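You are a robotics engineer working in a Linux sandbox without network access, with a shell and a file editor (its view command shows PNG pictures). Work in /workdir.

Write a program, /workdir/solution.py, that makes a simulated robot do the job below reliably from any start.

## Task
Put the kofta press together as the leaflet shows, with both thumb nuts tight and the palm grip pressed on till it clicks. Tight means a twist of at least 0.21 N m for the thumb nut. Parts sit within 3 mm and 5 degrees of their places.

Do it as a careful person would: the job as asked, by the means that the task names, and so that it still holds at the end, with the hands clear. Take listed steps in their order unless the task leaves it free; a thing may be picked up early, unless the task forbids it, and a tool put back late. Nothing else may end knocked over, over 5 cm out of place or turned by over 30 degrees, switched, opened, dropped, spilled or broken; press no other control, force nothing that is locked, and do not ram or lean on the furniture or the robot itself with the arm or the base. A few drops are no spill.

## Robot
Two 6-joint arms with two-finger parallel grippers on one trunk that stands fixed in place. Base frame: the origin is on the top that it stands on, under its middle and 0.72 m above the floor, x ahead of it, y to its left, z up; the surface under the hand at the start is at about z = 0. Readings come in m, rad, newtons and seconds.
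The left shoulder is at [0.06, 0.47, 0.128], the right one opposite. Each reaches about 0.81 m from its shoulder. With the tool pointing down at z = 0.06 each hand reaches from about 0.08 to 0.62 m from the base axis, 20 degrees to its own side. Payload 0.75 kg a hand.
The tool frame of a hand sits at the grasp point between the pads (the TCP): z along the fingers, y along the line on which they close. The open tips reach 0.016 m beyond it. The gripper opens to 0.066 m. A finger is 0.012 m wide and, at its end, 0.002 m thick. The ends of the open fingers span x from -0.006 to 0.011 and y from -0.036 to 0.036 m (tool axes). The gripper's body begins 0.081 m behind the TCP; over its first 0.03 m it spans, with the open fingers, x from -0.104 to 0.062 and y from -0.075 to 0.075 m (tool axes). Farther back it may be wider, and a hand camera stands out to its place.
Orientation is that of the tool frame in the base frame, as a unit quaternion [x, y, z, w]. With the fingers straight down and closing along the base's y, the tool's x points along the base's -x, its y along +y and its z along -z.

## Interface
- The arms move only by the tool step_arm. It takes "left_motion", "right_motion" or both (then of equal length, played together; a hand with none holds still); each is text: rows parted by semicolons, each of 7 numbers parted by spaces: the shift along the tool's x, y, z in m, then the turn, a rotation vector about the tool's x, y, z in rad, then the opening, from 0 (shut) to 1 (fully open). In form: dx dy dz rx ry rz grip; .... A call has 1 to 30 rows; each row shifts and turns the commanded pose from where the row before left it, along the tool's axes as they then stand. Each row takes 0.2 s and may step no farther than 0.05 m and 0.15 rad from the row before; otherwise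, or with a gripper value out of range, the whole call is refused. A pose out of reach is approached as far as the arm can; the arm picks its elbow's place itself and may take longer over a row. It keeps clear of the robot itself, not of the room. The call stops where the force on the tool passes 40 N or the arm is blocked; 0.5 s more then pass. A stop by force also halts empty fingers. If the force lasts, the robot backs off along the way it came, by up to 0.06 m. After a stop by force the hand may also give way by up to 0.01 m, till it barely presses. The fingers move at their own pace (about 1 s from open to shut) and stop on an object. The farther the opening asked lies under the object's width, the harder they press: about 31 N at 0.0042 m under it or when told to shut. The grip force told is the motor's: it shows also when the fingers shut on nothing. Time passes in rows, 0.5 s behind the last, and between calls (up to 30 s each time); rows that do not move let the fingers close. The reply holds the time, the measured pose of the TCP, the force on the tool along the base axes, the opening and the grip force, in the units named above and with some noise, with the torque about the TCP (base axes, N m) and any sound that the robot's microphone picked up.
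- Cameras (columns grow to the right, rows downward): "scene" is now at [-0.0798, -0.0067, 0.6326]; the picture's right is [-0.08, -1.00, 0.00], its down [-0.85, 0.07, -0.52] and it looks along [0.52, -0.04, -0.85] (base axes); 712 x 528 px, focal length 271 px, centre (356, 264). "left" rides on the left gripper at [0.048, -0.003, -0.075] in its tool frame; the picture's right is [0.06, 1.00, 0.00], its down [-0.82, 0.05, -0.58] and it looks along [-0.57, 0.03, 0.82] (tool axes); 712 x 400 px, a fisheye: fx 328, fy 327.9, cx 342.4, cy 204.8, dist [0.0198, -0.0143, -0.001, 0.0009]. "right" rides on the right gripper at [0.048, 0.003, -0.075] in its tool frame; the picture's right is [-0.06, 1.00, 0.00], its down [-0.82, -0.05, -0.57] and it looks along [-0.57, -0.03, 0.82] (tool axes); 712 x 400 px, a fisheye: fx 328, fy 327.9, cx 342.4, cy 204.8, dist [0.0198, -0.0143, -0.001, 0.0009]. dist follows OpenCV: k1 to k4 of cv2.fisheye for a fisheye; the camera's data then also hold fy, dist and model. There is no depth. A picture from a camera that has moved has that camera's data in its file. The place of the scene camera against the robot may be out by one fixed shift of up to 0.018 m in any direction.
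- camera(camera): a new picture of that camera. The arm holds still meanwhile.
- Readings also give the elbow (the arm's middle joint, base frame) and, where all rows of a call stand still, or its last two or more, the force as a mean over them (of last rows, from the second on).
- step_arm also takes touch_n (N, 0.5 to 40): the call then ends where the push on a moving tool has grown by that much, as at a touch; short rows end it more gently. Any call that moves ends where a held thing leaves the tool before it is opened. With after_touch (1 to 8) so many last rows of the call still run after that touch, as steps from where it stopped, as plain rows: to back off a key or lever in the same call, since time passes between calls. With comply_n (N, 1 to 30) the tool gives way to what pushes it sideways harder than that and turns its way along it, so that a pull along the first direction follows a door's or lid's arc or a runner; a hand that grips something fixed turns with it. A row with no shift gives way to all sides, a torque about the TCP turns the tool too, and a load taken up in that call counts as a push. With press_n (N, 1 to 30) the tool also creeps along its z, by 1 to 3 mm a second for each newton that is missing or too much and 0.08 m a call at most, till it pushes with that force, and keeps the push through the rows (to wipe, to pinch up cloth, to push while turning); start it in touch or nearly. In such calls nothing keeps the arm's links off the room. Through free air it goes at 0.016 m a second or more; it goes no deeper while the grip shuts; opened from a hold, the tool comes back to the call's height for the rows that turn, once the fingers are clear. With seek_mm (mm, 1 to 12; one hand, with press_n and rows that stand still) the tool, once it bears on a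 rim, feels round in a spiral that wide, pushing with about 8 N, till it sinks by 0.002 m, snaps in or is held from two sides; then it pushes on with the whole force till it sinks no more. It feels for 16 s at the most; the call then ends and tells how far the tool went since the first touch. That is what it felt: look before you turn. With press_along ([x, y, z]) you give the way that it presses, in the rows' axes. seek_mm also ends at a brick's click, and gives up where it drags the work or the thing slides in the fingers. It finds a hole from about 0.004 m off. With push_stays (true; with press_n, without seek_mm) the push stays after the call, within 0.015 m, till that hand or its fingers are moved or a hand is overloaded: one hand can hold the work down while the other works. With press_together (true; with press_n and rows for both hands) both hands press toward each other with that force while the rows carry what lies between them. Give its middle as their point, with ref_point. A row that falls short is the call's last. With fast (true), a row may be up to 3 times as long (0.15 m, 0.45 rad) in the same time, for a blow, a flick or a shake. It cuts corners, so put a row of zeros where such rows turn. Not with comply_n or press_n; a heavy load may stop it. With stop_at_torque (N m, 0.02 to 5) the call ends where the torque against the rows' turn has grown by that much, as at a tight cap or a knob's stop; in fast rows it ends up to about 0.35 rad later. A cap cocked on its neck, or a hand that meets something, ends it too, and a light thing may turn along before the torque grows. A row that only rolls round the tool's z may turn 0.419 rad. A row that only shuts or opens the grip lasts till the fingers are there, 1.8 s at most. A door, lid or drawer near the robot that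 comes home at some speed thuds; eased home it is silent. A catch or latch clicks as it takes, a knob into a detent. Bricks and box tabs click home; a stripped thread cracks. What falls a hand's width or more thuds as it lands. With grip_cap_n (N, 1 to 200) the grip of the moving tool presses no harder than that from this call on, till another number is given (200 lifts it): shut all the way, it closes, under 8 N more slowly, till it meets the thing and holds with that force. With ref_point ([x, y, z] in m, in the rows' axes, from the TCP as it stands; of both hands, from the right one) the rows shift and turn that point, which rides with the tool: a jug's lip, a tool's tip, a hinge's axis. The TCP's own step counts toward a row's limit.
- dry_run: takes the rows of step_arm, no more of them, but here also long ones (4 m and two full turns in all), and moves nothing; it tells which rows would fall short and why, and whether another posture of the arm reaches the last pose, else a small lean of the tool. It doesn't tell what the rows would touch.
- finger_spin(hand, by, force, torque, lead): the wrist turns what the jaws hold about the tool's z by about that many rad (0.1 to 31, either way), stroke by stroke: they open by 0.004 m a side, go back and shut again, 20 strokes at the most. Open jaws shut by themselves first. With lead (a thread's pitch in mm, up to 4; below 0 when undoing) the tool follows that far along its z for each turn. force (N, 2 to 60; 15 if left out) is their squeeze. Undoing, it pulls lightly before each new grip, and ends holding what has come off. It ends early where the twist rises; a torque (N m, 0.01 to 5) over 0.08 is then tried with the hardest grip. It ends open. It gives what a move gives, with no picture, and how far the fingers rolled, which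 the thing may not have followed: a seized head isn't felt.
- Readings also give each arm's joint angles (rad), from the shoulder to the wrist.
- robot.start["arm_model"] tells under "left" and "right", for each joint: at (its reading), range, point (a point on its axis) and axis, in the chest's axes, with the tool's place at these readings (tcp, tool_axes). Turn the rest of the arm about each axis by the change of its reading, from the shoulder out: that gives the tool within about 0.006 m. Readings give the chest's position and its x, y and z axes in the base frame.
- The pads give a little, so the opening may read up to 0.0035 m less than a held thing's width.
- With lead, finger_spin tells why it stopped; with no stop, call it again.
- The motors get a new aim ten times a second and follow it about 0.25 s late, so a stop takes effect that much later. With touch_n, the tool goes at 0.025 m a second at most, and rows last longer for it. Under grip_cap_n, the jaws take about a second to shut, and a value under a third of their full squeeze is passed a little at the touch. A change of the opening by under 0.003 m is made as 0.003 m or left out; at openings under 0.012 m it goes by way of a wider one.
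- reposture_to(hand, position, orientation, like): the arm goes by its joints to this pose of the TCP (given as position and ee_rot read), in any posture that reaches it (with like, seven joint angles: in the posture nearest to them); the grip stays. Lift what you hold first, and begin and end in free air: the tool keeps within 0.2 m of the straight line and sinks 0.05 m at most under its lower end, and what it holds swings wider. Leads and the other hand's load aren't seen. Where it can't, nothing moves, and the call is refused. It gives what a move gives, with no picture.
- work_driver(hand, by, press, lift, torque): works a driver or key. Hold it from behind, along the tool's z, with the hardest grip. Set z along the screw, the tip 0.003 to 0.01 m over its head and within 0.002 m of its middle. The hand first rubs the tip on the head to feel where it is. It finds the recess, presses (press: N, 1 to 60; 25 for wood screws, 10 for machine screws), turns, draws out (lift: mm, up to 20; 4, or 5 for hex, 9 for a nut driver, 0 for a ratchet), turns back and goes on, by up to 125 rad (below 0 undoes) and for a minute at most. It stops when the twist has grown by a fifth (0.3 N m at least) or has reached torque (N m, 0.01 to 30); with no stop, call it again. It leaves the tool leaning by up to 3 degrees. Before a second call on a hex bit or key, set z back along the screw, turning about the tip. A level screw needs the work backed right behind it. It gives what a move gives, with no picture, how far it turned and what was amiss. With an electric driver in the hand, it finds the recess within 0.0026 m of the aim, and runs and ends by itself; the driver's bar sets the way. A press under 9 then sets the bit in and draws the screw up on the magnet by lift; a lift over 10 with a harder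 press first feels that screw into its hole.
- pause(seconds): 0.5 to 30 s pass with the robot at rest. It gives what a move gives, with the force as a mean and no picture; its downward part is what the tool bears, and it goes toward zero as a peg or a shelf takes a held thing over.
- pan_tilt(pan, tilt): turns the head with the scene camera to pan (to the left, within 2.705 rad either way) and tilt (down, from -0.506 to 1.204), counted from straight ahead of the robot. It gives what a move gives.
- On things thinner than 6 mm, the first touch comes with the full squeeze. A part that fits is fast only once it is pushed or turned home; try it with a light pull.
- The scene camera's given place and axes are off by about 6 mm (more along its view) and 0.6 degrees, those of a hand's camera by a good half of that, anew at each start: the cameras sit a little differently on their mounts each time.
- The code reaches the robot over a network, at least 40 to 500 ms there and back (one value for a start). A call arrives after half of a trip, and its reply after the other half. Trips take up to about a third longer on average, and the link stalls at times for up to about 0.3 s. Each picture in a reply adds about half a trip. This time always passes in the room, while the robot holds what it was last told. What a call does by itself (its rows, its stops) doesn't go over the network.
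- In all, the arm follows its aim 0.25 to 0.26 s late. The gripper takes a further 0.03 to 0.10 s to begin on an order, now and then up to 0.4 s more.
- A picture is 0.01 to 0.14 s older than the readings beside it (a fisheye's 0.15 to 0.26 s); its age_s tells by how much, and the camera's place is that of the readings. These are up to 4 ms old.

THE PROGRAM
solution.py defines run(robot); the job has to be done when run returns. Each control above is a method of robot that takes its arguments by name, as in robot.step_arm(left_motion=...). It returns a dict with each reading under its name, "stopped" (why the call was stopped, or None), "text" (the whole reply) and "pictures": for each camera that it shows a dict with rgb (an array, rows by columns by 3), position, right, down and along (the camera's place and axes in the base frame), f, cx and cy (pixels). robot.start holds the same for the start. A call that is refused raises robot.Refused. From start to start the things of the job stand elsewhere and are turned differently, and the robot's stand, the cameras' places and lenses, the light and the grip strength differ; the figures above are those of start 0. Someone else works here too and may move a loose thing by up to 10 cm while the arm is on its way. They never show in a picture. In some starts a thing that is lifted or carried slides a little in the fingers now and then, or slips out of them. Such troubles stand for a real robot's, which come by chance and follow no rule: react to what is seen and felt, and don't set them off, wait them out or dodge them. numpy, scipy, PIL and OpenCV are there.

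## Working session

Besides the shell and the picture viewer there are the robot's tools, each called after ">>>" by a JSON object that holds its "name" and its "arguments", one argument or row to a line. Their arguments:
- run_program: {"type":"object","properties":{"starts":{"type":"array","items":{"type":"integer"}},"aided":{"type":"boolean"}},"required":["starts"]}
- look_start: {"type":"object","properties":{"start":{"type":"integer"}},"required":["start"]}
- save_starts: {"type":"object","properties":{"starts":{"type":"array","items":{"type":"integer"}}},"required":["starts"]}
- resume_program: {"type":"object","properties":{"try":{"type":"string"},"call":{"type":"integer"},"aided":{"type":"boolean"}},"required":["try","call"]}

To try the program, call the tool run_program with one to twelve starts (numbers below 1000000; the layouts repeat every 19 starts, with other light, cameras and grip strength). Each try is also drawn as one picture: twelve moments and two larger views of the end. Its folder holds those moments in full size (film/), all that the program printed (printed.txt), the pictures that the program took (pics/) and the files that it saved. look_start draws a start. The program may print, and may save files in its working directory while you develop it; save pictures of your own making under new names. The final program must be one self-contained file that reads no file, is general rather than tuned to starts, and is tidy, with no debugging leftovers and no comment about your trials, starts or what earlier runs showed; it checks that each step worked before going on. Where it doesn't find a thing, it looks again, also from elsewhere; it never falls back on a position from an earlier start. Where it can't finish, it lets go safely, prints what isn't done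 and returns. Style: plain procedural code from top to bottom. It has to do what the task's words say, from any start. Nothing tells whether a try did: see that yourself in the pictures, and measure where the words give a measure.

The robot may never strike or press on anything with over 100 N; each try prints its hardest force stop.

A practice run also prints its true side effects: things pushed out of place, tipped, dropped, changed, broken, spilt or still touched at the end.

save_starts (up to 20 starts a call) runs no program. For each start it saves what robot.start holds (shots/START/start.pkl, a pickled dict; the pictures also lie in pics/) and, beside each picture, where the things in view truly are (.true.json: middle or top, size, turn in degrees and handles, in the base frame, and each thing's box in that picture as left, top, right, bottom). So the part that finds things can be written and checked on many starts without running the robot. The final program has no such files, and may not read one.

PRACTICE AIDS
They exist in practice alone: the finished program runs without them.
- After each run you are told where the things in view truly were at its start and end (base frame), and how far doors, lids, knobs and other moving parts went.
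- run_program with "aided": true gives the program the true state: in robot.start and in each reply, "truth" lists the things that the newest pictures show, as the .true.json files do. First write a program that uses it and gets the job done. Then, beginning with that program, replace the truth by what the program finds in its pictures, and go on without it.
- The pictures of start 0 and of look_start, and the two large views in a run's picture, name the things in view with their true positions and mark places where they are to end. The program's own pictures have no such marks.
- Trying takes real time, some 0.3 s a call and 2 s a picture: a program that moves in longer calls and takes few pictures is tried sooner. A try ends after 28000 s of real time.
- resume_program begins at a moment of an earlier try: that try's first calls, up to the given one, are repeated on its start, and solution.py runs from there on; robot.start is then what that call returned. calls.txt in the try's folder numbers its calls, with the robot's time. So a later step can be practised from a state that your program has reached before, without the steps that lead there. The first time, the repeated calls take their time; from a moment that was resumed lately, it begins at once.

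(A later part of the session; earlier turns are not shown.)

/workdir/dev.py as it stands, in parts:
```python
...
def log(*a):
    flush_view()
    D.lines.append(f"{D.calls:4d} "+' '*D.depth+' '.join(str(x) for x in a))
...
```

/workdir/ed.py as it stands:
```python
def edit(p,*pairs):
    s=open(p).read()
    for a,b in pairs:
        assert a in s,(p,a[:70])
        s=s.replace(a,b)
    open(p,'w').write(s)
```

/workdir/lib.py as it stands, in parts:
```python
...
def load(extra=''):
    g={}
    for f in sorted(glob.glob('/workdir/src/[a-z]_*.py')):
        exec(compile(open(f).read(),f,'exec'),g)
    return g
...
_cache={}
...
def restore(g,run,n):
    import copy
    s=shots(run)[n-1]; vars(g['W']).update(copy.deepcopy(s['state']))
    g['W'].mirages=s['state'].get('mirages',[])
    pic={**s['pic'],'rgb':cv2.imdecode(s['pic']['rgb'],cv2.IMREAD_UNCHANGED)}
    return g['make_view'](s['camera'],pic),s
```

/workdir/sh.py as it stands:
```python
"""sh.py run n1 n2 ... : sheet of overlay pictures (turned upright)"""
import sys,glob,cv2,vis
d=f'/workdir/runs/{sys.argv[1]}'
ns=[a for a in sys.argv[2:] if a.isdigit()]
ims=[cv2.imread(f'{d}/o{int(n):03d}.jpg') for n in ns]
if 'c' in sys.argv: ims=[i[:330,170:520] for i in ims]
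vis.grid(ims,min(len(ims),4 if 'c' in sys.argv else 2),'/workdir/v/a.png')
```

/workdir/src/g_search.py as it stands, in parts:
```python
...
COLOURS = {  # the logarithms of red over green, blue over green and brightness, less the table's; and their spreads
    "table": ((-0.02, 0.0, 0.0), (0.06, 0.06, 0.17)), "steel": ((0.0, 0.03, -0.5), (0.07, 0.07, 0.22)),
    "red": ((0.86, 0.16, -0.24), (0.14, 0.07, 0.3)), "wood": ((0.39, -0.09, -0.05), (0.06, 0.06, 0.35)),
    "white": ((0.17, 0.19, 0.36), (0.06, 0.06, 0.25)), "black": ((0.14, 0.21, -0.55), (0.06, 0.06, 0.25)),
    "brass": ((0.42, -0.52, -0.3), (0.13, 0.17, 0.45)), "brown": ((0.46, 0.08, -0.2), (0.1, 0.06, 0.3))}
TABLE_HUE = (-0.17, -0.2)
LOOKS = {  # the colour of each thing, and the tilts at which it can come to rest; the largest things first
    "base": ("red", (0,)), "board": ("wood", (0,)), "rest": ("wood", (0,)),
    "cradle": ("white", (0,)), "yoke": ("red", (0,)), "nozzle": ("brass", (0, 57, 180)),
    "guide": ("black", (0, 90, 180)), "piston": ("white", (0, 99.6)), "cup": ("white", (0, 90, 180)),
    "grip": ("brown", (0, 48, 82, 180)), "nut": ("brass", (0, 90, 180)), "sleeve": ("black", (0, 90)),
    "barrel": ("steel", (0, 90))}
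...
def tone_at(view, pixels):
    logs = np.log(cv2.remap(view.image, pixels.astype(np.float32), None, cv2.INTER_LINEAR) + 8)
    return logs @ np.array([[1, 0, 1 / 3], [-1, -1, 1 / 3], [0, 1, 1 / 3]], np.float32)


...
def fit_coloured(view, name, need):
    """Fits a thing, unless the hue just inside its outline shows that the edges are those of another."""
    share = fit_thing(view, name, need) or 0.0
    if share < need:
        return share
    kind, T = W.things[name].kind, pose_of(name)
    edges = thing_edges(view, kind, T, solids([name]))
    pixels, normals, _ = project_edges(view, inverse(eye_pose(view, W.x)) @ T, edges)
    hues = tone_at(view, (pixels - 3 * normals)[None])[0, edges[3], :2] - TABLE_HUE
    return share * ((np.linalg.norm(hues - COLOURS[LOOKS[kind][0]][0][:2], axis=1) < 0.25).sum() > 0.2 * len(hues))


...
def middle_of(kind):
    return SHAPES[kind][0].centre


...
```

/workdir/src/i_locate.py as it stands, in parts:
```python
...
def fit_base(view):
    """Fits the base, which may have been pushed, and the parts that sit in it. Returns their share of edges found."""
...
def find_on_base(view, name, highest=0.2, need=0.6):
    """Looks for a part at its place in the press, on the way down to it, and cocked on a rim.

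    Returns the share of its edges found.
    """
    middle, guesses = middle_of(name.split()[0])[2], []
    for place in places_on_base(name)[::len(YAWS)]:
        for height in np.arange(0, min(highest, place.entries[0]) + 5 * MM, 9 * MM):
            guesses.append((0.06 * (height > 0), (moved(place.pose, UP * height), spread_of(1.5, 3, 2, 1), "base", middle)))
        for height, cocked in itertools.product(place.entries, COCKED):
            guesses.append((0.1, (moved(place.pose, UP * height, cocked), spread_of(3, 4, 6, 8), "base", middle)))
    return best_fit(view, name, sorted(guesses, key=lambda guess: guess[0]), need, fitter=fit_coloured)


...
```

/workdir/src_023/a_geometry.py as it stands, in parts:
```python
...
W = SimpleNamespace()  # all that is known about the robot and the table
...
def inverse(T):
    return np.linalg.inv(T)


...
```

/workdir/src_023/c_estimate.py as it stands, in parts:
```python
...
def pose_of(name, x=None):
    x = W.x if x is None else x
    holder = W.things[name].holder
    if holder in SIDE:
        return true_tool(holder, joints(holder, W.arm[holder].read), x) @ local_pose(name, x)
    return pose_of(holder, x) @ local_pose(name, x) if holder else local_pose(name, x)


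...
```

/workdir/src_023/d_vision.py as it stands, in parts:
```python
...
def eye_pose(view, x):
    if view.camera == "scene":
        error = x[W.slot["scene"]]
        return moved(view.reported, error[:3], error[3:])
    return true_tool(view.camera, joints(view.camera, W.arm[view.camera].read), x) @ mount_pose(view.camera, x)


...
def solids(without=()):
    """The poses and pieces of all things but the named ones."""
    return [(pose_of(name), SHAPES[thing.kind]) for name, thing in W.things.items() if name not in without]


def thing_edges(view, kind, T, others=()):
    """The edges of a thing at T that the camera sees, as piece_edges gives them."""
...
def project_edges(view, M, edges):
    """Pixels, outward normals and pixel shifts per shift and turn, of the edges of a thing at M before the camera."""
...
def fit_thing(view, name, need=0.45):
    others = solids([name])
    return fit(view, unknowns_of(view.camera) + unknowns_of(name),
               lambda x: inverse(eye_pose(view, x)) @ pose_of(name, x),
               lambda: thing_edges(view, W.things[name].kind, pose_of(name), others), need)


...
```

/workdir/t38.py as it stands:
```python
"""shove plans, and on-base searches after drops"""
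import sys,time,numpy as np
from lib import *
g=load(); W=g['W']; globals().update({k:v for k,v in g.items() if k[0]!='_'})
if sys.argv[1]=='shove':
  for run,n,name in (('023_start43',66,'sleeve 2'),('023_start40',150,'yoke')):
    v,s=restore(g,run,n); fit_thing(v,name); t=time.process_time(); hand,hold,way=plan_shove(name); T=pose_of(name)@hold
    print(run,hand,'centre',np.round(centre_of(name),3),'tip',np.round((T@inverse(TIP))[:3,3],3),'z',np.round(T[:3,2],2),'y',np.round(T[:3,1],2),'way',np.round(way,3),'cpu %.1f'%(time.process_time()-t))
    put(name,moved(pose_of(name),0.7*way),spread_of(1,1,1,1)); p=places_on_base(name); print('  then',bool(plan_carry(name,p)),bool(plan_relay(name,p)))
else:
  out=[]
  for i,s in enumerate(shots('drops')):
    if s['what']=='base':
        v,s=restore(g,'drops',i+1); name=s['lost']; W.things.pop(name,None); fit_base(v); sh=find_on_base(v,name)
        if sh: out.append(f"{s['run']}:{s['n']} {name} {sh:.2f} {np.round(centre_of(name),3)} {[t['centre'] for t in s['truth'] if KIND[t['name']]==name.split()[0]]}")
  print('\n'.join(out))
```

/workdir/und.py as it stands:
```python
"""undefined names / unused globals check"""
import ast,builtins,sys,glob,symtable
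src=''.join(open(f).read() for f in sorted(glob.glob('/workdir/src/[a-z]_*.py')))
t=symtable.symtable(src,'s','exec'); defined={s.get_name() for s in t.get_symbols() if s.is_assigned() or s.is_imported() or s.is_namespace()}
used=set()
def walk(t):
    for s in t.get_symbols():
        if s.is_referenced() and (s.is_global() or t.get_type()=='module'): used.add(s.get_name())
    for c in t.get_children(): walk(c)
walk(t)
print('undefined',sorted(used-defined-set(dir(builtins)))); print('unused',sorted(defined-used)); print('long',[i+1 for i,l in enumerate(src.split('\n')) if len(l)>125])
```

```bash
cd /workdir && sed -n '/^def fit_thing/,$p' src/d_vision.py; cat lib.py; cat t37.py
```

```text
def fit_thing(view, name, need=0.45):
    others = solids([name])
    return fit(view, unknowns_of(view.camera) + unknowns_of(name),
               lambda x: inverse(eye_pose(view, x)) @ pose_of(name, x),
               lambda: thing_edges(view, W.things[name].kind, pose_of(name), others), need)


def tie_to(view, name):
    """Lets a thing that was just made out share the errors of the camera that saw it."""
    T = pose_of(name)
    seen = inverse(eye_pose(view, W.x)) @ T

    def on_its_floor(x):
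        eye = eye_pose(view, x)
        way, ray = (eye @ seen - T)[:3, 3], (eye @ seen - eye)[:3, 3]
        return moved(T, way - ray * way[2] / ray[2], rotation_between(T, eye @ seen) * UP)

    sharing = np.eye(len(W.x))
    sharing[W.slot[name]] += linearise(on_its_floor, W.x, index_of(unknowns_of(view.camera)))[1]
    W.P = sharing @ W.P @ sharing.T


def best_fit(view, name, guesses, need=0.45, enough=0.85, fitter=fit_thing):
    """Fits a thing from each guess and keeps the best fit, if it is good enough. Returns its share of edges found.

    A guess is a handicap, and the arguments of put or else a spread that is added to that of the present estimate.
    """
    before = W.x, W.P, W.things, W.slot
    best = -np.inf, 0.0, before
    for handicap, guess in guesses:
        if best[0] < enough - handicap:
            W.x, W.P, W.things, W.slot = (part.copy() for part in before)
            if isinstance(guess, tuple):
                put(name, *guess)
                if W.things[name].holder is None:
                    tie_to(view, name)
            else:
                loosen(name, guess)
            share = fitter(view, name, need) or 0.0
            if share - handicap > max(best[0], need):
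                best = share - handicap, share, (W.x, W.P, W.things, W.slot)
    W.x, W.P, W.things, W.slot = best[2]
    return best[1]


def fit_near_things(view):
    """Fits those things that are large in the picture."""
    eye = eye_pose(view, W.x)[:3, 3]
    sizes = {name: SHAPES[thing.kind][0].half.max() / np.linalg.norm(pose_of(name)[:3, 3] - eye)
             for name, thing in W.things.items() if name not in ("base", "leaflet")}
    for name in sorted(sizes, key=sizes.get, reverse=True):
        if sizes[name] > 0.06:
            fit_thing(view, name, 0.62)


def fit_fingers(view):
    """Measures how the camera sits on the hand."""
    hand, parts = view.camera, []
    for side in (-1, 1):
        for (a, b), count, out in zip(finger_edges(hand, side), (40, 8, 40), ((0, -1, 0), (0, -1, 0), (1, 0, 0))):
            for share in np.linspace(0.15, 0.85, count):
                parts.append((a + share * (b - a), unit(b - a), np.multiply(out, [1, side, 1]), True, (0, 1, 0), 1.0))
    edges = [np.array(column) for column in zip(*parts)]
    share = fit(view, [hand + " mount"], lambda x: inverse(mount_pose(hand, x)), lambda: edges, 0.7)
    mask_fingers(view)
    return share >= 0.7


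"""dev: loads src/*.py into one namespace"""
import glob,pickle,cv2,numpy as np
def load(extra=''):
    g={}
    for f in sorted(glob.glob('/workdir/src/[a-z]_*.py')):
        exec(compile(open(f).read(),f,'exec'),g)
    return g
KIND={'press base':'base','drip cup':'cup','leg sleeve':'sleeve','ring cradle':'cradle','brass nozzle':'nozzle','steel barrel':'barrel','piston':'piston','barrel guide':'guide','yoke bar':'yoke','thumb nut':'nut','palm grip':'grip','wooden rest':'rest','drying board':'board','leaflet':'leaflet'}
def overlay(g,view,names,scale=1,im=None):
    W=g['W']
    if im is None:
        im=cv2.resize(view.image.clip(0,255).astype(np.uint8)[:,:,::-1].copy(),None,fx=scale,fy=scale,interpolation=cv2.INTER_CUBIC)
    for n in names:
        T=g['pose_of'](n); e=g['thing_edges'](view,W.things[n].kind,T,g['solids']([n]))
        if len(e[0])==0: continue
        M=np.linalg.inv(g['eye_pose'](view,W.x))@T
        px,nr,_=g['project_edges'](view,M,e)
        off,w=g['match_edges'](view,px,nr,e[4],1.2)
        for p,o,ww in zip(px,off,w):
            c=(255,255,0) if ww>0.5 and abs(o)<1.2 else (255,0,255)
            cv2.circle(im,tuple(int(round(v*16)) for v in (p+0.5)*scale-0.5),12,c,-1,cv2.LINE_AA,4)
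    return im
_cache={}
def shots(run):
    if run not in _cache: _cache[run]=pickle.load(open(f'/workdir/runs/{run}/shots.pkl','rb'))
    return _cache[run]
def restore(g,run,n):
    import copy
    s=shots(run)[n-1]; vars(g['W']).update(copy.deepcopy(s['state']))
    g['W'].mirages=s['state'].get('mirages',[])
    pic={**s['pic'],'rgb':cv2.imdecode(s['pic']['rgb'],cv2.IMREAD_UNCHANGED)}
    return g['make_view'](s['camera'],pic),s
"""tones inside the outline of parts found on the base"""
import sys,glob,re,os,numpy as np,collections
from lib import *
import lib
g=load(); W=g['W']; globals().update({k:v for k,v in g.items() if k[0]!='_'})
R=collections.defaultdict(list)
for d in sorted(glob.glob('runs/02[23]_start*'))[int(sys.argv[1])::2]:
    run=os.path.basename(d); L=open(d+'/log.txt').read().split('\n'); lib._cache.clear()
    for i,l in enumerate(L):
        if 'LET_GO' in l:
            k=next(x for x in L[i:] if ' pic ' in x); n=int(re.search(r'pic (\d+)',k).group(1))
            m=re.findall(r'; ([a-z]+(?: 2)?):([0-9.]+)',k)
            if not m: continue
            name=m[0][0]; v,s=restore(g,run,n)
            if W.things[name].holder!='base': continue
            fit_base(v)
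            if fit_thing(v,name): R[name.split()[0]].append(np.median(own_tone(v,name),0))
pickle.dump(dict(R),open(f'runs/tones{sys.argv[1]}.pkl','wb'))
```

```bash
cd /workdir && cat src/k_drag.py src/l_nuts.py src/e_motion.py
```

```text
# ---------------------------------------------------------------- bringing the base within reach

UPRIGHT_REACH = 0.51  # how far from a shoulder a tool can stand upright over a rod
TRAIL = 0.18  # pulled by a rod, the base follows like a trailer of this length
PLATE_BALLS = np.array([(x, y, 10, 15) for x in range(-75, 76, 25) for y in range(-40, 41, 20)]) * MM


def farthest_rod(T):
    """How far the worst of the rods and the middle of a base at T is from its nearer shoulder."""
    points = apply(T, np.outer((-ROD_X, 0, ROD_X), (1, 0, 0)))
    return np.min([distance_from(hand, points) for hand in SIDE], 0).max()


def trailed(T, rod, way):
    """The poses that a base at T goes through when its rod at x = rod is moved by way."""
    poses, count = [T], int(np.linalg.norm(way) / 0.02) + 1
    for _ in range(count):
        ahead = apply(poses[-1], [rod, 0, 0]) + way / count
        line = (ahead - apply(poses[-1], [rod - np.sign(rod) * TRAIL, 0, 0])) * np.sign(rod)
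        poses.append(shift(*ahead) @ turn("z", np.arctan2(line[1], line[0])) @ shift(-rod))
    return poses


def plan_tow_grasp(rod, poses, things, most):
    """The best way, at a cost under most, to lead a rod along the poses of the base: (cost, hand, hold), or None.

    An arm is weak across its own length, the more so the farther it reaches.
    """
    options, balls, pads = [], hand_balls(40 * MM), apply(poses[0], [rod, 0, 48 * MM])
    way = [apply(T, [rod, 0, 0]) - apply(poses[0], [rod, 0, 0]) for T in poses]
    for hand, yaw, tilt in itertools.product(SIDE, np.array([0, 20, -20, 40, -40]) * DEG, np.array([55, 65, 45]) * DEG):
        lever = abs(np.cross(pads - shoulder(hand), unit(way[-1]))[2])
        cost = 12 * max(0, lever - 0.5) + 0.5 * abs(yaw) + abs(tilt - 55 * DEG) + doubt_of(hand, tilt)
        if cost < most:
            tool = shift(*pads) @ pointing(outward(hand, pads) + yaw, tilt) @ shift(PAD[0, 3])
            tools = [moved(tool, step) for step in way]
            qs = [reachable(hand, T) for T in (tools[0] @ shift(z=-HOVER), *tools, tools[-1] @ shift(z=-HOVER))]
            if all(q is not None for q in qs):
                options.append((cost + max(map(strain, qs)), hand, tool, qs))
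    for cost, hand, tool, qs in sorted(options, key=lambda option: option[0]):
        if cost < most and room(hand, qs, balls, things).min() > 12 * MM and all(
                room(hand, [q], balls, [(T, "base")])[0] > 6 * MM for q, T in zip(qs, poses[:1] + poses + poses[-1:])):
            return cost, hand, inverse(poses[0]) @ tool
    return None


def plan_tow():
    """The easiest pull that brings the base within reach: (rod, poses, hand, hold, the parts in the way)."""
    T, steps = pose_of("base"), np.arange(-0.3, 0.31, 0.02)
    names = [name for name in W.things if "base" not in unknowns_of(name)]
    pulls = [(rod, trailed(T, rod, np.array([x, y, 0]))) for rod in (-ROD_X, ROD_X) for x in steps for y in steps
             if 0.01 < np.hypot(x, y) < 0.3]
    pulls = [(rod, poses) for rod, poses in pulls if farthest_rod(poses[-1]) < UPRIGHT_REACH - 0.012]
    options = []
    for rod, poses in pulls:
        swept = np.array([carried(PLATE_BALLS, pose) for pose in poses])
        cost, in_the_way = 0.1 * len(poses) + 20 * max(0, farthest_rod(poses[-1]) - UPRIGHT_REACH + 0.035), []
        for name in names:
            free = gaps(swept, [(pose_of(name), W.things[name].kind)]).min(1)
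            if (free < np.minimum(free[0] - 1 * MM, 10 * MM + 1.5 * MM * np.arange(len(poses)))).any():
                in_the_way.append(name)
            cost += 1 if name in in_the_way else 15 * max(0, 0.04 - free[-1])
        if fixed_gaps(swept).min() > 0.06 and all(W.things[name].kind in GRASPS for name in in_the_way):
            options.append((cost, rod, poses, in_the_way))
    least, best = np.inf, None
    for cost, rod, poses, in_the_way in sorted(options, key=lambda option: option[0]):
        grasp = cost < least and plan_tow_grasp(rod, poses, obstacles(["base"] + in_the_way), least - cost)
        if grasp:
            least, best = cost + grasp[0] - 0.3, (rod, poses, *grasp[1:], in_the_way)
    if best is None:
        raise Trouble("the base is out of reach and can't be pulled nearer")
    return best


def drag(hand, hold, rod, poses):
    """Pulls the base by a rod along the poses. The aim has to lead, for the arm gives way."""
    arm = W.arm[hand]
    way = apply(poses[-1], [rod, 0, 0]) - apply(poses[0], [rod, 0, 0])
    W.grasp = hand, -np.arcsin(hold[2, 0])
    close_in(hand, "base", hold, 8 * MM, 40 * MM)
    start, lead = tool_pose(hand), np.zeros(6)
    try:
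        for _ in range(len(poses) * 3 + 12):
            done = (tool_pose(hand) - start)[:3, 3] @ unit(way)
            if done > np.linalg.norm(way) - 3 * MM:
                break
            goal = moved(start, unit(way) * min(done + 15 * MM, np.linalg.norm(way)))
            steer(hand, moved(goal, lead[:3], lead[3:]), learn=0)
            miss = miss_of(hand, goal)
            lead += 0.5 * (miss - np.r_[unit(way) * 3 * MM, 0, 0, 0])
            lead = lead.clip(*np.outer((-1, 1), (0.07, 0.07, 0.004, 0.15, 0.15, 0.15)))
    finally:
        gone = (tool_pose(hand) - start)[:3, 3] * [1, 1, 0]
        put("base", trailed(pose_of("base"), rod, gone)[-1], spread_of(8, 0.2, 0.05, 5))
        relax(hand)
        set_grip(hand, 40 * MM)
    steer(hand, tool_pose(hand) @ shift(z=-HOVER), learn=0)
    locate_base()


def bring_base():
    """Sees to it that both rods can be reached from straight above, first clearing the base's way of parts."""
    for _ in range(10):
        if farthest_rod(pose_of("base")) < UPRIGHT_REACH + (0.025 if is_seated("cup") else 0):
            return
        rod, poses, hand, hold, in_the_way = plan_tow()
        if in_the_way:
            keep_off = [(T, "base") for T in poses + [poses[-1] @ shift(*(hold @ shift(z=-0.12))[:2, 3])]]
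            name = in_the_way[0]
            locate(name)
            ahead = [on_table(poses[-1] @ shift(z=0.15) @ turn("z", yaw)) for yaw in YAWS]
            move_on(name, plan_relay(name, ahead, keep_off))
        else:
            drag(hand, hold, rod, poses)
    raise Trouble("the base doesn't come within reach")




# ---------------------------------------------------------------- the thumb nuts

PITCH = 1.25 * MM
STROKE = 2.7  # how far the wrist rolls to either side
NEAR_YOKE = 177.8 * MM  # the first nut waits here, for alone it would rock the yoke
TIGHT, FIRM, ENOUGH = 0.39, 0.33, 0.28  # twists as read, with the wrist's friction in them; weak fingers slip early


def note_nut(name, height):
    put(name, shift(W.things[name].anchor[0, 3], 0, height), spread_of(0.4, 0.8, 0.3, 0), "base")


def height_of(name):
    return local_pose(name, W.x)[2, 3]


def take_nut(name, squeeze):
    """Takes a nut on its rod from straight above, with the wrist rolled back. Returns the hand and its hold."""
    note_nut(name, height_of(name))
    spot = pose_of(name)[:3, 3] + UP * 18.5 * MM
    hand = min(SIDE, key=lambda hand: distance_from(hand, spot))
    hold = inverse(pose_of(name)) @ shift(*spot) @ pointing(outward(hand, spot)) @ turn("z", -STROKE)
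    close_in(hand, name, hold, width_of("nut"), 42 * MM, squeeze)
    return hand, hold


def run_down(name, lowest):
    """Spins a nut down its rod, stroke by stroke, till it is snug or at the height lowest."""
    hand, hold = take_nut(name, 14)
    for _ in range(16):
        wanted = np.clip((height_of(name) - lowest) / PITCH * 2 * np.pi, 0, 2 * STROKE)
        start = joints(hand, W.arm[hand].read)[5]
        stopped = roll(hand, wanted, stop_at_torque=0.13)
        turned = abs(joints(hand, W.arm[hand].read)[5] - start)
        note_nut(name, height_of(name) - turned / (2 * np.pi) * PITCH)
        set_grip(hand, 42 * MM)
        if wanted < 2 * STROKE and not stopped or stopped and height_of(name) < NEAR_YOKE + 1 * MM:
            return rise(hand, HOVER)
        roll(hand, -turned)
        look(hand, name)
        for _ in range(3):
            if np.abs(steer(hand, pose_of(name) @ hold)[:3]).max() < 1 * MM:
                break
        set_grip(hand, 0, 14)
    raise Trouble(f"the {name} doesn't run down")


def tighten(name):
    """Twists a nut till it is tight, or the fingers slip on it. Returns the twist, and how far the wrist rolled."""
    hand = take_nut(name, 200)[0]
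    arm, before, most, turned, most_at = W.arm[hand], 0.0, 0.0, 0.0, 0.0
    while turned < 2 * STROKE - 0.2 and most < TIGHT and (most < FIRM or turned < most_at + 1.2):
        step = np.clip((TIGHT + 0.05 - max(before, arm.twist)) / 2.7, 0.025, 0.12)
        before = arm.twist if turned else 0.0
        if send(hand, [arm.aim @ turn("z", step)], rest=3) or arm.opening < width_of("nut") - 4.5 * MM:
            break
        turned += step
        if (before + arm.twist) / 2 > most:
            most, most_at = (before + arm.twist) / 2, turned
    relax(hand)
    set_grip(hand, 42 * MM)
    rise(hand, HOVER)
    return most, most_at


def fasten():
    """Runs both nuts down, then tightens them in turn till neither gives any more."""
    bring_base()
    for name, lowest in (("nut", NEAR_YOKE), ("nut 2", 173 * MM)):
        if height_of(name) > NEAR_YOKE + 0.5 * MM:
            run_down(name, lowest)
    firm = 0
    for count, name in enumerate(("nut 2", "nut") * 6):
        twist, turned = tighten(name)
        firm = firm + 1 if twist > (FIRM if count < 6 else ENOUGH) else 0
        if firm >= 3 and turned < 0.8:
            return
    raise Trouble("the nuts don't get tight")
# ---------------------------------------------------------------- moving

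FRICTION = np.array([2.5, 10.5, 5, 2, 2.5, 2.5]) / 1000  # how far each joint trails its aim, in rad


def start_estimate():
    W.x, W.P, W.slot, W.things = np.zeros(0), np.zeros((0, 0)), {}, {}
    W.fitted = []  # the parts that sit in the press for good
    W.unknown_height = ROD_TOP  # how high the things that haven't been made out yet may stand
    new_unknown("scene", np.r_[[12 * MM] * 3, [0.7 * DEG] * 3])
    for hand in SIDE:
        new_unknown(hand, ARM_SPREAD)
        new_unknown(hand + " wobble", WOBBLE_SPREAD)
        new_unknown(hand + " mount", MOUNT_SPREAD)


def begin(robot):
    W.robot, W.clicked = robot, False
    W.failed, W.mirages = [], []  # at the present step: the grasps that failed, and where a part only seemed to be
    W.arm = {hand: SimpleNamespace(read=None, bias=np.zeros(3), trim=np.zeros(6), grip=FULL_OPENING, held=None)
             for hand in SIDE}
    start_estimate()
    note(robot.start)
    for hand, arm in W.arm.items():
        arm.aim, arm.goal = arm.read, joints(hand, arm.read)


def note(reply):
    """Takes in the readings of a reply. An arm's wobble is forgotten bit by bit as it moves."""
    for hand, arm in W.arm.items():
        read = shift(*(reply[hand + "_position"] - arm.bias))
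        read[:3, :3] = Rotation.from_quat(reply[hand + "_ee_rot"]).as_matrix()
        if arm.read is not None:
            way = np.linalg.norm(read[:3, 3] - arm.read[:3, 3]) + 0.15 * np.linalg.norm(rotation_between(arm.read, read))
            keep, i = np.exp(-way / 0.25), W.slot[hand + " wobble"]
            W.x[i] *= keep
            W.P[i] *= keep
            W.P[:, i] *= keep
            loosen(hand + " wobble", WOBBLE_SPREAD * np.sqrt(1 - keep ** 2))
        arm.read, arm.opening = read, reply[hand + "_grip_width"]
        arm.force, arm.squeeze = np.array(reply[hand + "_force"]), reply[hand + "_grasp_force"]
        arm.twist = reply[hand + "_torque"][2]
    W.clicked |= bool(re.search("heard:.*(snap|click)", reply["text"]))
    return reply


def send(hand, aims, pace=0.035, swing=0.13, rest=1, **options):
    """Leads the aim of a hand through the given poses, then lets it rest. Returns why it was stopped, or None."""
    arm, poses = W.arm[hand], []
    for start, aim in zip([arm.aim] + aims, aims):
        spin = rotation_between(start, aim)
        way = max(np.linalg.norm(aim[:3, 3] - start[:3, 3]) / pace, np.linalg.norm(spin) / swing)
        count = max(1, int(np.ceil(way)))
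        poses += [blend(start, aim, (k + 1) / count) for k in range(count)]
    poses += (poses[-1:] or [arm.aim]) * rest
    for first in range(0, len(poses), 30):
        rows = []
        for pose in poses[first:first + 30]:
            step = inverse(arm.aim) @ pose
            row = [*step[:3, 3], *rotation_between(np.eye(4), step), min(1.0, arm.grip / FULL_OPENING)]
            rows.append(" ".join(f"{value:.6f}" for value in row))
            arm.aim = pose
        reply = note(W.robot.step_arm(**{hand + "_motion": "; ".join(rows)}, **options))
        if reply["stopped"] or "out of reach" in reply["text"]:
            arm.aim, arm.goal = arm.read, joints(hand, arm.read)
            return reply["stopped"] or "out of reach"
    return None


def set_grip(hand, opening, squeeze=200):
    W.arm[hand].grip = opening
    send(hand, [], rest=2, grip_cap_n=squeeze)


def roll(hand, angle, swing=0.35, **options):
    """Rolls the tool about its own axis, clockwise as the wrist sees it."""
    arm = W.arm[hand]
    stopped = send(hand, [arm.aim @ turn("z", angle * k / 3) for k in (1, 2, 3)], swing=swing, **options)
    arm.goal = joints(hand, arm.read)
    return stopped


def miss_of(hand, goal):
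    """The shift and turn that the tool lacks to be at goal."""
    T = tool_pose(hand)
    return np.r_[goal[:3, 3] - T[:3, 3], rotation_between(T, goal)]


def steer(hand, goal, pace=0.01, learn=0.45, **options):
    """Moves the tool straight to a true pose and returns the miss.

    Each joint is aimed past its goal by its friction, and by a trim that is learnt from the misses in free air.
    """
    arm = W.arm[hand]
    start, end = arm.goal if not learn else joints(hand, arm.read), joints(hand, as_read(hand, goal))
    lead = arm.trim + FRICTION * np.clip((end - start) / 0.002, -1, 1)
    first = blend(links(hand, start + lead)[2], links(hand, end + lead)[2], 0.1)
    is_long = np.linalg.norm(first[:3, 3] - links(hand, end + lead)[2][:3, 3]) > pace
    stopped = send(hand, [first] * int(is_long) + [links(hand, end + lead)[2]], pace, **options)
    if stopped:
        raise Trouble(f"the {hand} arm was stopped: {stopped}")
    arm.goal = end
    arm.trim = (arm.trim + learn * (end - joints(hand, arm.read)).clip(-0.012, 0.012)).clip(-0.03, 0.03)
    return miss_of(hand, goal)


def relax(hand):
    """Aims the arm at where it is, so that it presses on nothing."""
    arm = W.arm[hand]
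    arm.goal = joints(hand, arm.read)
    send(hand, [links(hand, arm.goal + arm.trim)[2]], rest=0)
```

```bash
cd /workdir && python - <<'E'
from ed import edit
edit('src/i_locate.py',
('''    middle, guesses = middle_of(name.split()[0])[2], []
''','''    kind, guesses = name.split()[0], []
    middle, stuck = middle_of(kind)[2], 0.25 if kind == "sleeve" else 0.06  # a sleeve is too loose to stick
'''),
('(0.06 * (height > 0), (moved','(stuck * (height > 0), (moved'))
E
cat > t39.py <<'E'
"""does the hue check reject true let_go fits?"""
import sys,glob,re,os,numpy as np,collections
from lib import *
import lib
g=load(); W=g['W']; globals().update({k:v for k,v in g.items() if k[0]!='_'})
R=collections.defaultdict(list)
for d in sorted(glob.glob('runs/02[23]_start*'))[int(sys.argv[1])::2]:
    run=os.path.basename(d); L=open(d+'/log.txt').read().split('\n'); lib._cache.clear()
    for i,l in enumerate(L):
        if 'LET_GO' in l:
            k=next(x for x in L[i:] if ' pic ' in x); n=int(re.search(r'pic (\d+)',k).group(1))
            m=re.findall(r'; ([a-z]+(?: 2)?):([0-9.]+)',k)
            if not m: continue
            name=m[-1][0]; v,s=restore(g,run,n)
            if W.things[name].holder!='base': continue
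            fit_base(v)
            sh=fit_thing(v,name)
            if not sh or sh<0.55: continue
            kind,T=W.things[name].kind,pose_of(name)
            edges = thing_edges(v, kind, T, solids([name]))
            pixels, normals, _ = project_edges(v, inverse(eye_pose(v, W.x)) @ T, edges)
            hues = tone_at(v, (pixels - 3 * normals)[None])[0, edges[3], :2] - TABLE_HUE
            f=(np.linalg.norm(hues - COLOURS[LOOKS[kind][0]][0][:2], axis=1) < 0.25).mean()
            R[kind].append((round(float(f),2),run[:3]+run[9:],n))
for k,v in R.items(): print(k,len(v),sorted(v)[:3])
E
export OMP_NUM_THREADS=1; (python t39.py 0 > a.txt 2>&1 & python t39.py 1 > b.txt 2>&1; wait); cat a.txt b.txt
```

```text
cup 12 [(0.8, '02342', 42), (0.88, '0222', 38), (0.91, '02351', 55)]
sleeve 23 [(0.41, '02338', 68), (0.41, '02342', 66), (0.42, '02342', 51)]
cradle 11 [(0.91, '02347', 76), (0.92, '02211', 66), (0.92, '02215', 61)]
nozzle 11 [(0.57, '0226', 98), (0.59, '02345', 145), (0.6, '02347', 85)]
barrel 11 [(0.42, '02342', 93), (0.47, '02340', 111), (0.54, '0222', 91)]
piston 11 [(0.93, '02342', 102), (0.99, '0222', 100), (0.99, '02338', 153)]
guide 11 [(1.0, '0221', 111), (1.0, '02211', 102), (1.0, '02215', 97)]
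yoke 10 [(0.68, '0222', 121), (0.8, '02215', 110), (0.82, '02342', 132)]
nut 20 [(0.04, '02345', 197), (0.64, '02345', 206), (0.76, '0222', 139)]
grip 9 [(0.66, '02342', 186), (0.73, '02347', 191), (0.89, '0226', 221)]
cup 10 [(0.92, '0225', 43), (0.95, '02343', 42), (0.97, '02348', 35)]
sleeve 20 [(0.42, '02210', 70), (0.42, '02346', 43), (0.42, '02348', 59)]
cradle 10 [(0.84, '02339', 80), (0.91, '0229', 66), (0.92, '0225', 70)]
nozzle 10 [(0.46, '02341', 76), (0.47, '0229', 75), (0.65, '02348', 83)]
barrel 10 [(0.31, '02216', 82), (0.52, '0229', 84), (0.52, '02341', 85)]
piston 10 [(0.9, '02346', 121), (0.97, '02341', 94), (0.98, '02212', 84)]
guide 10 [(1.0, '02210', 141), (1.0, '02212', 93), (1.0, '02216', 100)]
yoke 10 [(0.61, '02216', 109), (0.76, '02341', 113), (0.86, '02339', 137)]
nut 20 [(0.2, '02339', 152), (0.44, '02212', 124), (0.59, '0229', 147)]
grip 5 [(0.9, '02212', 174), (0.93, '02216', 162), (0.96, '02346', 211)]
```

```bash
cd /workdir && python sh.py 023_start45 197 206 && cp v/a.png v/a1.png && python sh.py 023_start39 152 && grep -n "pic 19[6-9]" runs/023_start45/log.txt | cut -c1-200; grep -n "pic 15[1-4]" runs/023_start39/log.txt | cut -c1-200
```

```text
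943: 879   pic 196 right nut:0.64 e[ 0 -2 0] t0/0 L[-0.4  0.   0.6  0.1  0.5 -0.5]; base:0.80 e[ 1 -3 0] t0/0;
947: 882    pic 197 right base:0.85 e[ 1 -3 0] t0/0; nut:0.95 e[-1 -2 0] t0/0 L[ 0.5  0.1 -0.5 -0.1 -0.2 -0. ];
952: 886  pic 198 right nut 2:0.96 e[1 1 0] t0/0; nut 2:0.96 e[1 1 0] t0/0;
955: 888   pic 199 right nut 2:0.95 e[1 1 0] t0/0;
768: 720   pic 151 right nut:0.77 e[-8 -3 0] t0/0 L[ 0.1  0.  -0.2 -0.   0.8  0. ]; base:0.81 e[-8 -3 0] t0/0;
772: 723    pic 152 right base:0.72 e[-8 -3 0] t0/0; nut:0.79 e[-8 -2 0] t0/0 L[-0.4 -0.2 -0.3  0.   0.1 -0. ];
777: 727  pic 153 right base:0.87 e[-8 -3 0] t0/0; nut 2:0.83 e[-7 -1 0] t0/0; nut 2:0.83 e[-7 -1 0] t0/0;
780: 729   pic 154 right base:0.88 e[-8 -3 0] t0/0; nut 2:0.86 e[-8 -1 0] t0/0;
```

View /workdir/v/a1.png

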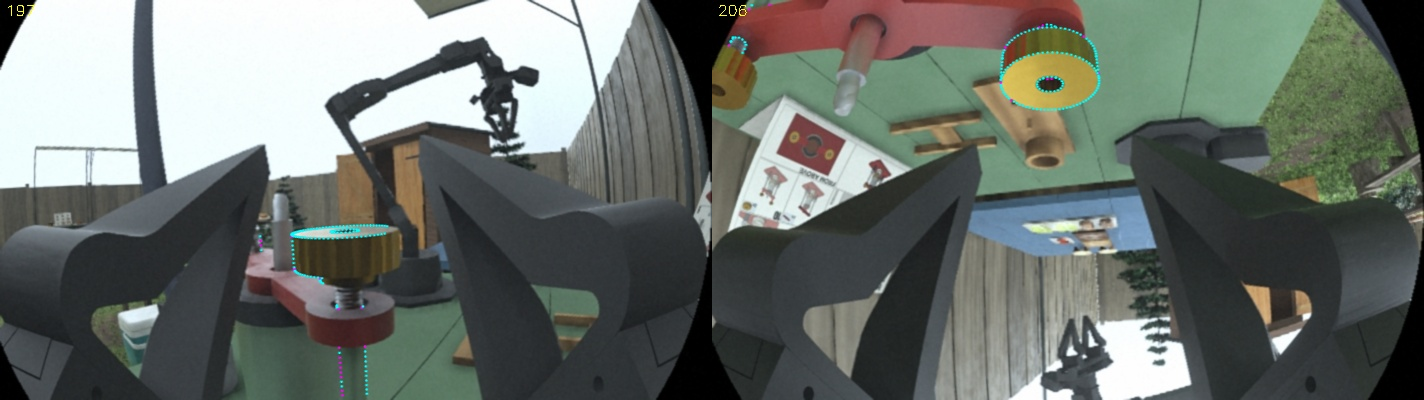

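```bash
cd /workdir && python - <<'E'
from ed import edit
edit('src/g_search.py',
('''    share = fit_thing(view, name, need) or 0.0
    if share < need:
        return share
    kind, T = W.things[name].kind, pose_of(name)
''','''    share, kind = fit_thing(view, name, need) or 0.0, W.things[name].kind
    if share < need or LOOKS[kind][0] in ("brass", "steel"):  # metal mirrors what is round it
        return share
    T = pose_of(name)
'''))
E
export OMP_NUM_THREADS=1; python t38.py base; python build.py; python und.py
```

```text
023_start39:182 nut 2 0.81 [ 0.427 -0.171  0.183] [[0.434, -0.167, 0.182], [0.31, -0.161, 0.184]]
023_start39:186 nut 2 0.88 [ 0.427 -0.171  0.183] [[0.433, -0.168, 0.182], [0.31, -0.161, 0.184]]
023_start41:36 sleeve 0.91 [ 0.306 -0.037  0.04 ] [[0.312, -0.041, 0.041], [0.533, -0.101, 0.025]]
023_start45:237 nut 2 0.86 [ 0.171 -0.027  0.182] [[0.281, -0.085, 0.184], [0.171, -0.026, 0.182]]
023_start46:191 nut 2 0.89 [ 0.403 -0.134  0.183] [[0.399, -0.132, 0.182], [0.471, -0.233, 0.183]]
023_start47:181 nut 2 0.91 [ 0.397 -0.103  0.183] [[0.394, -0.1, 0.182], [0.271, -0.089, 0.184]]
2299 lines
undefined []
unused ['run']
long [148, 1321, 1338, 1362, 1371, 1393, 1428, 1460, 1576]
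```

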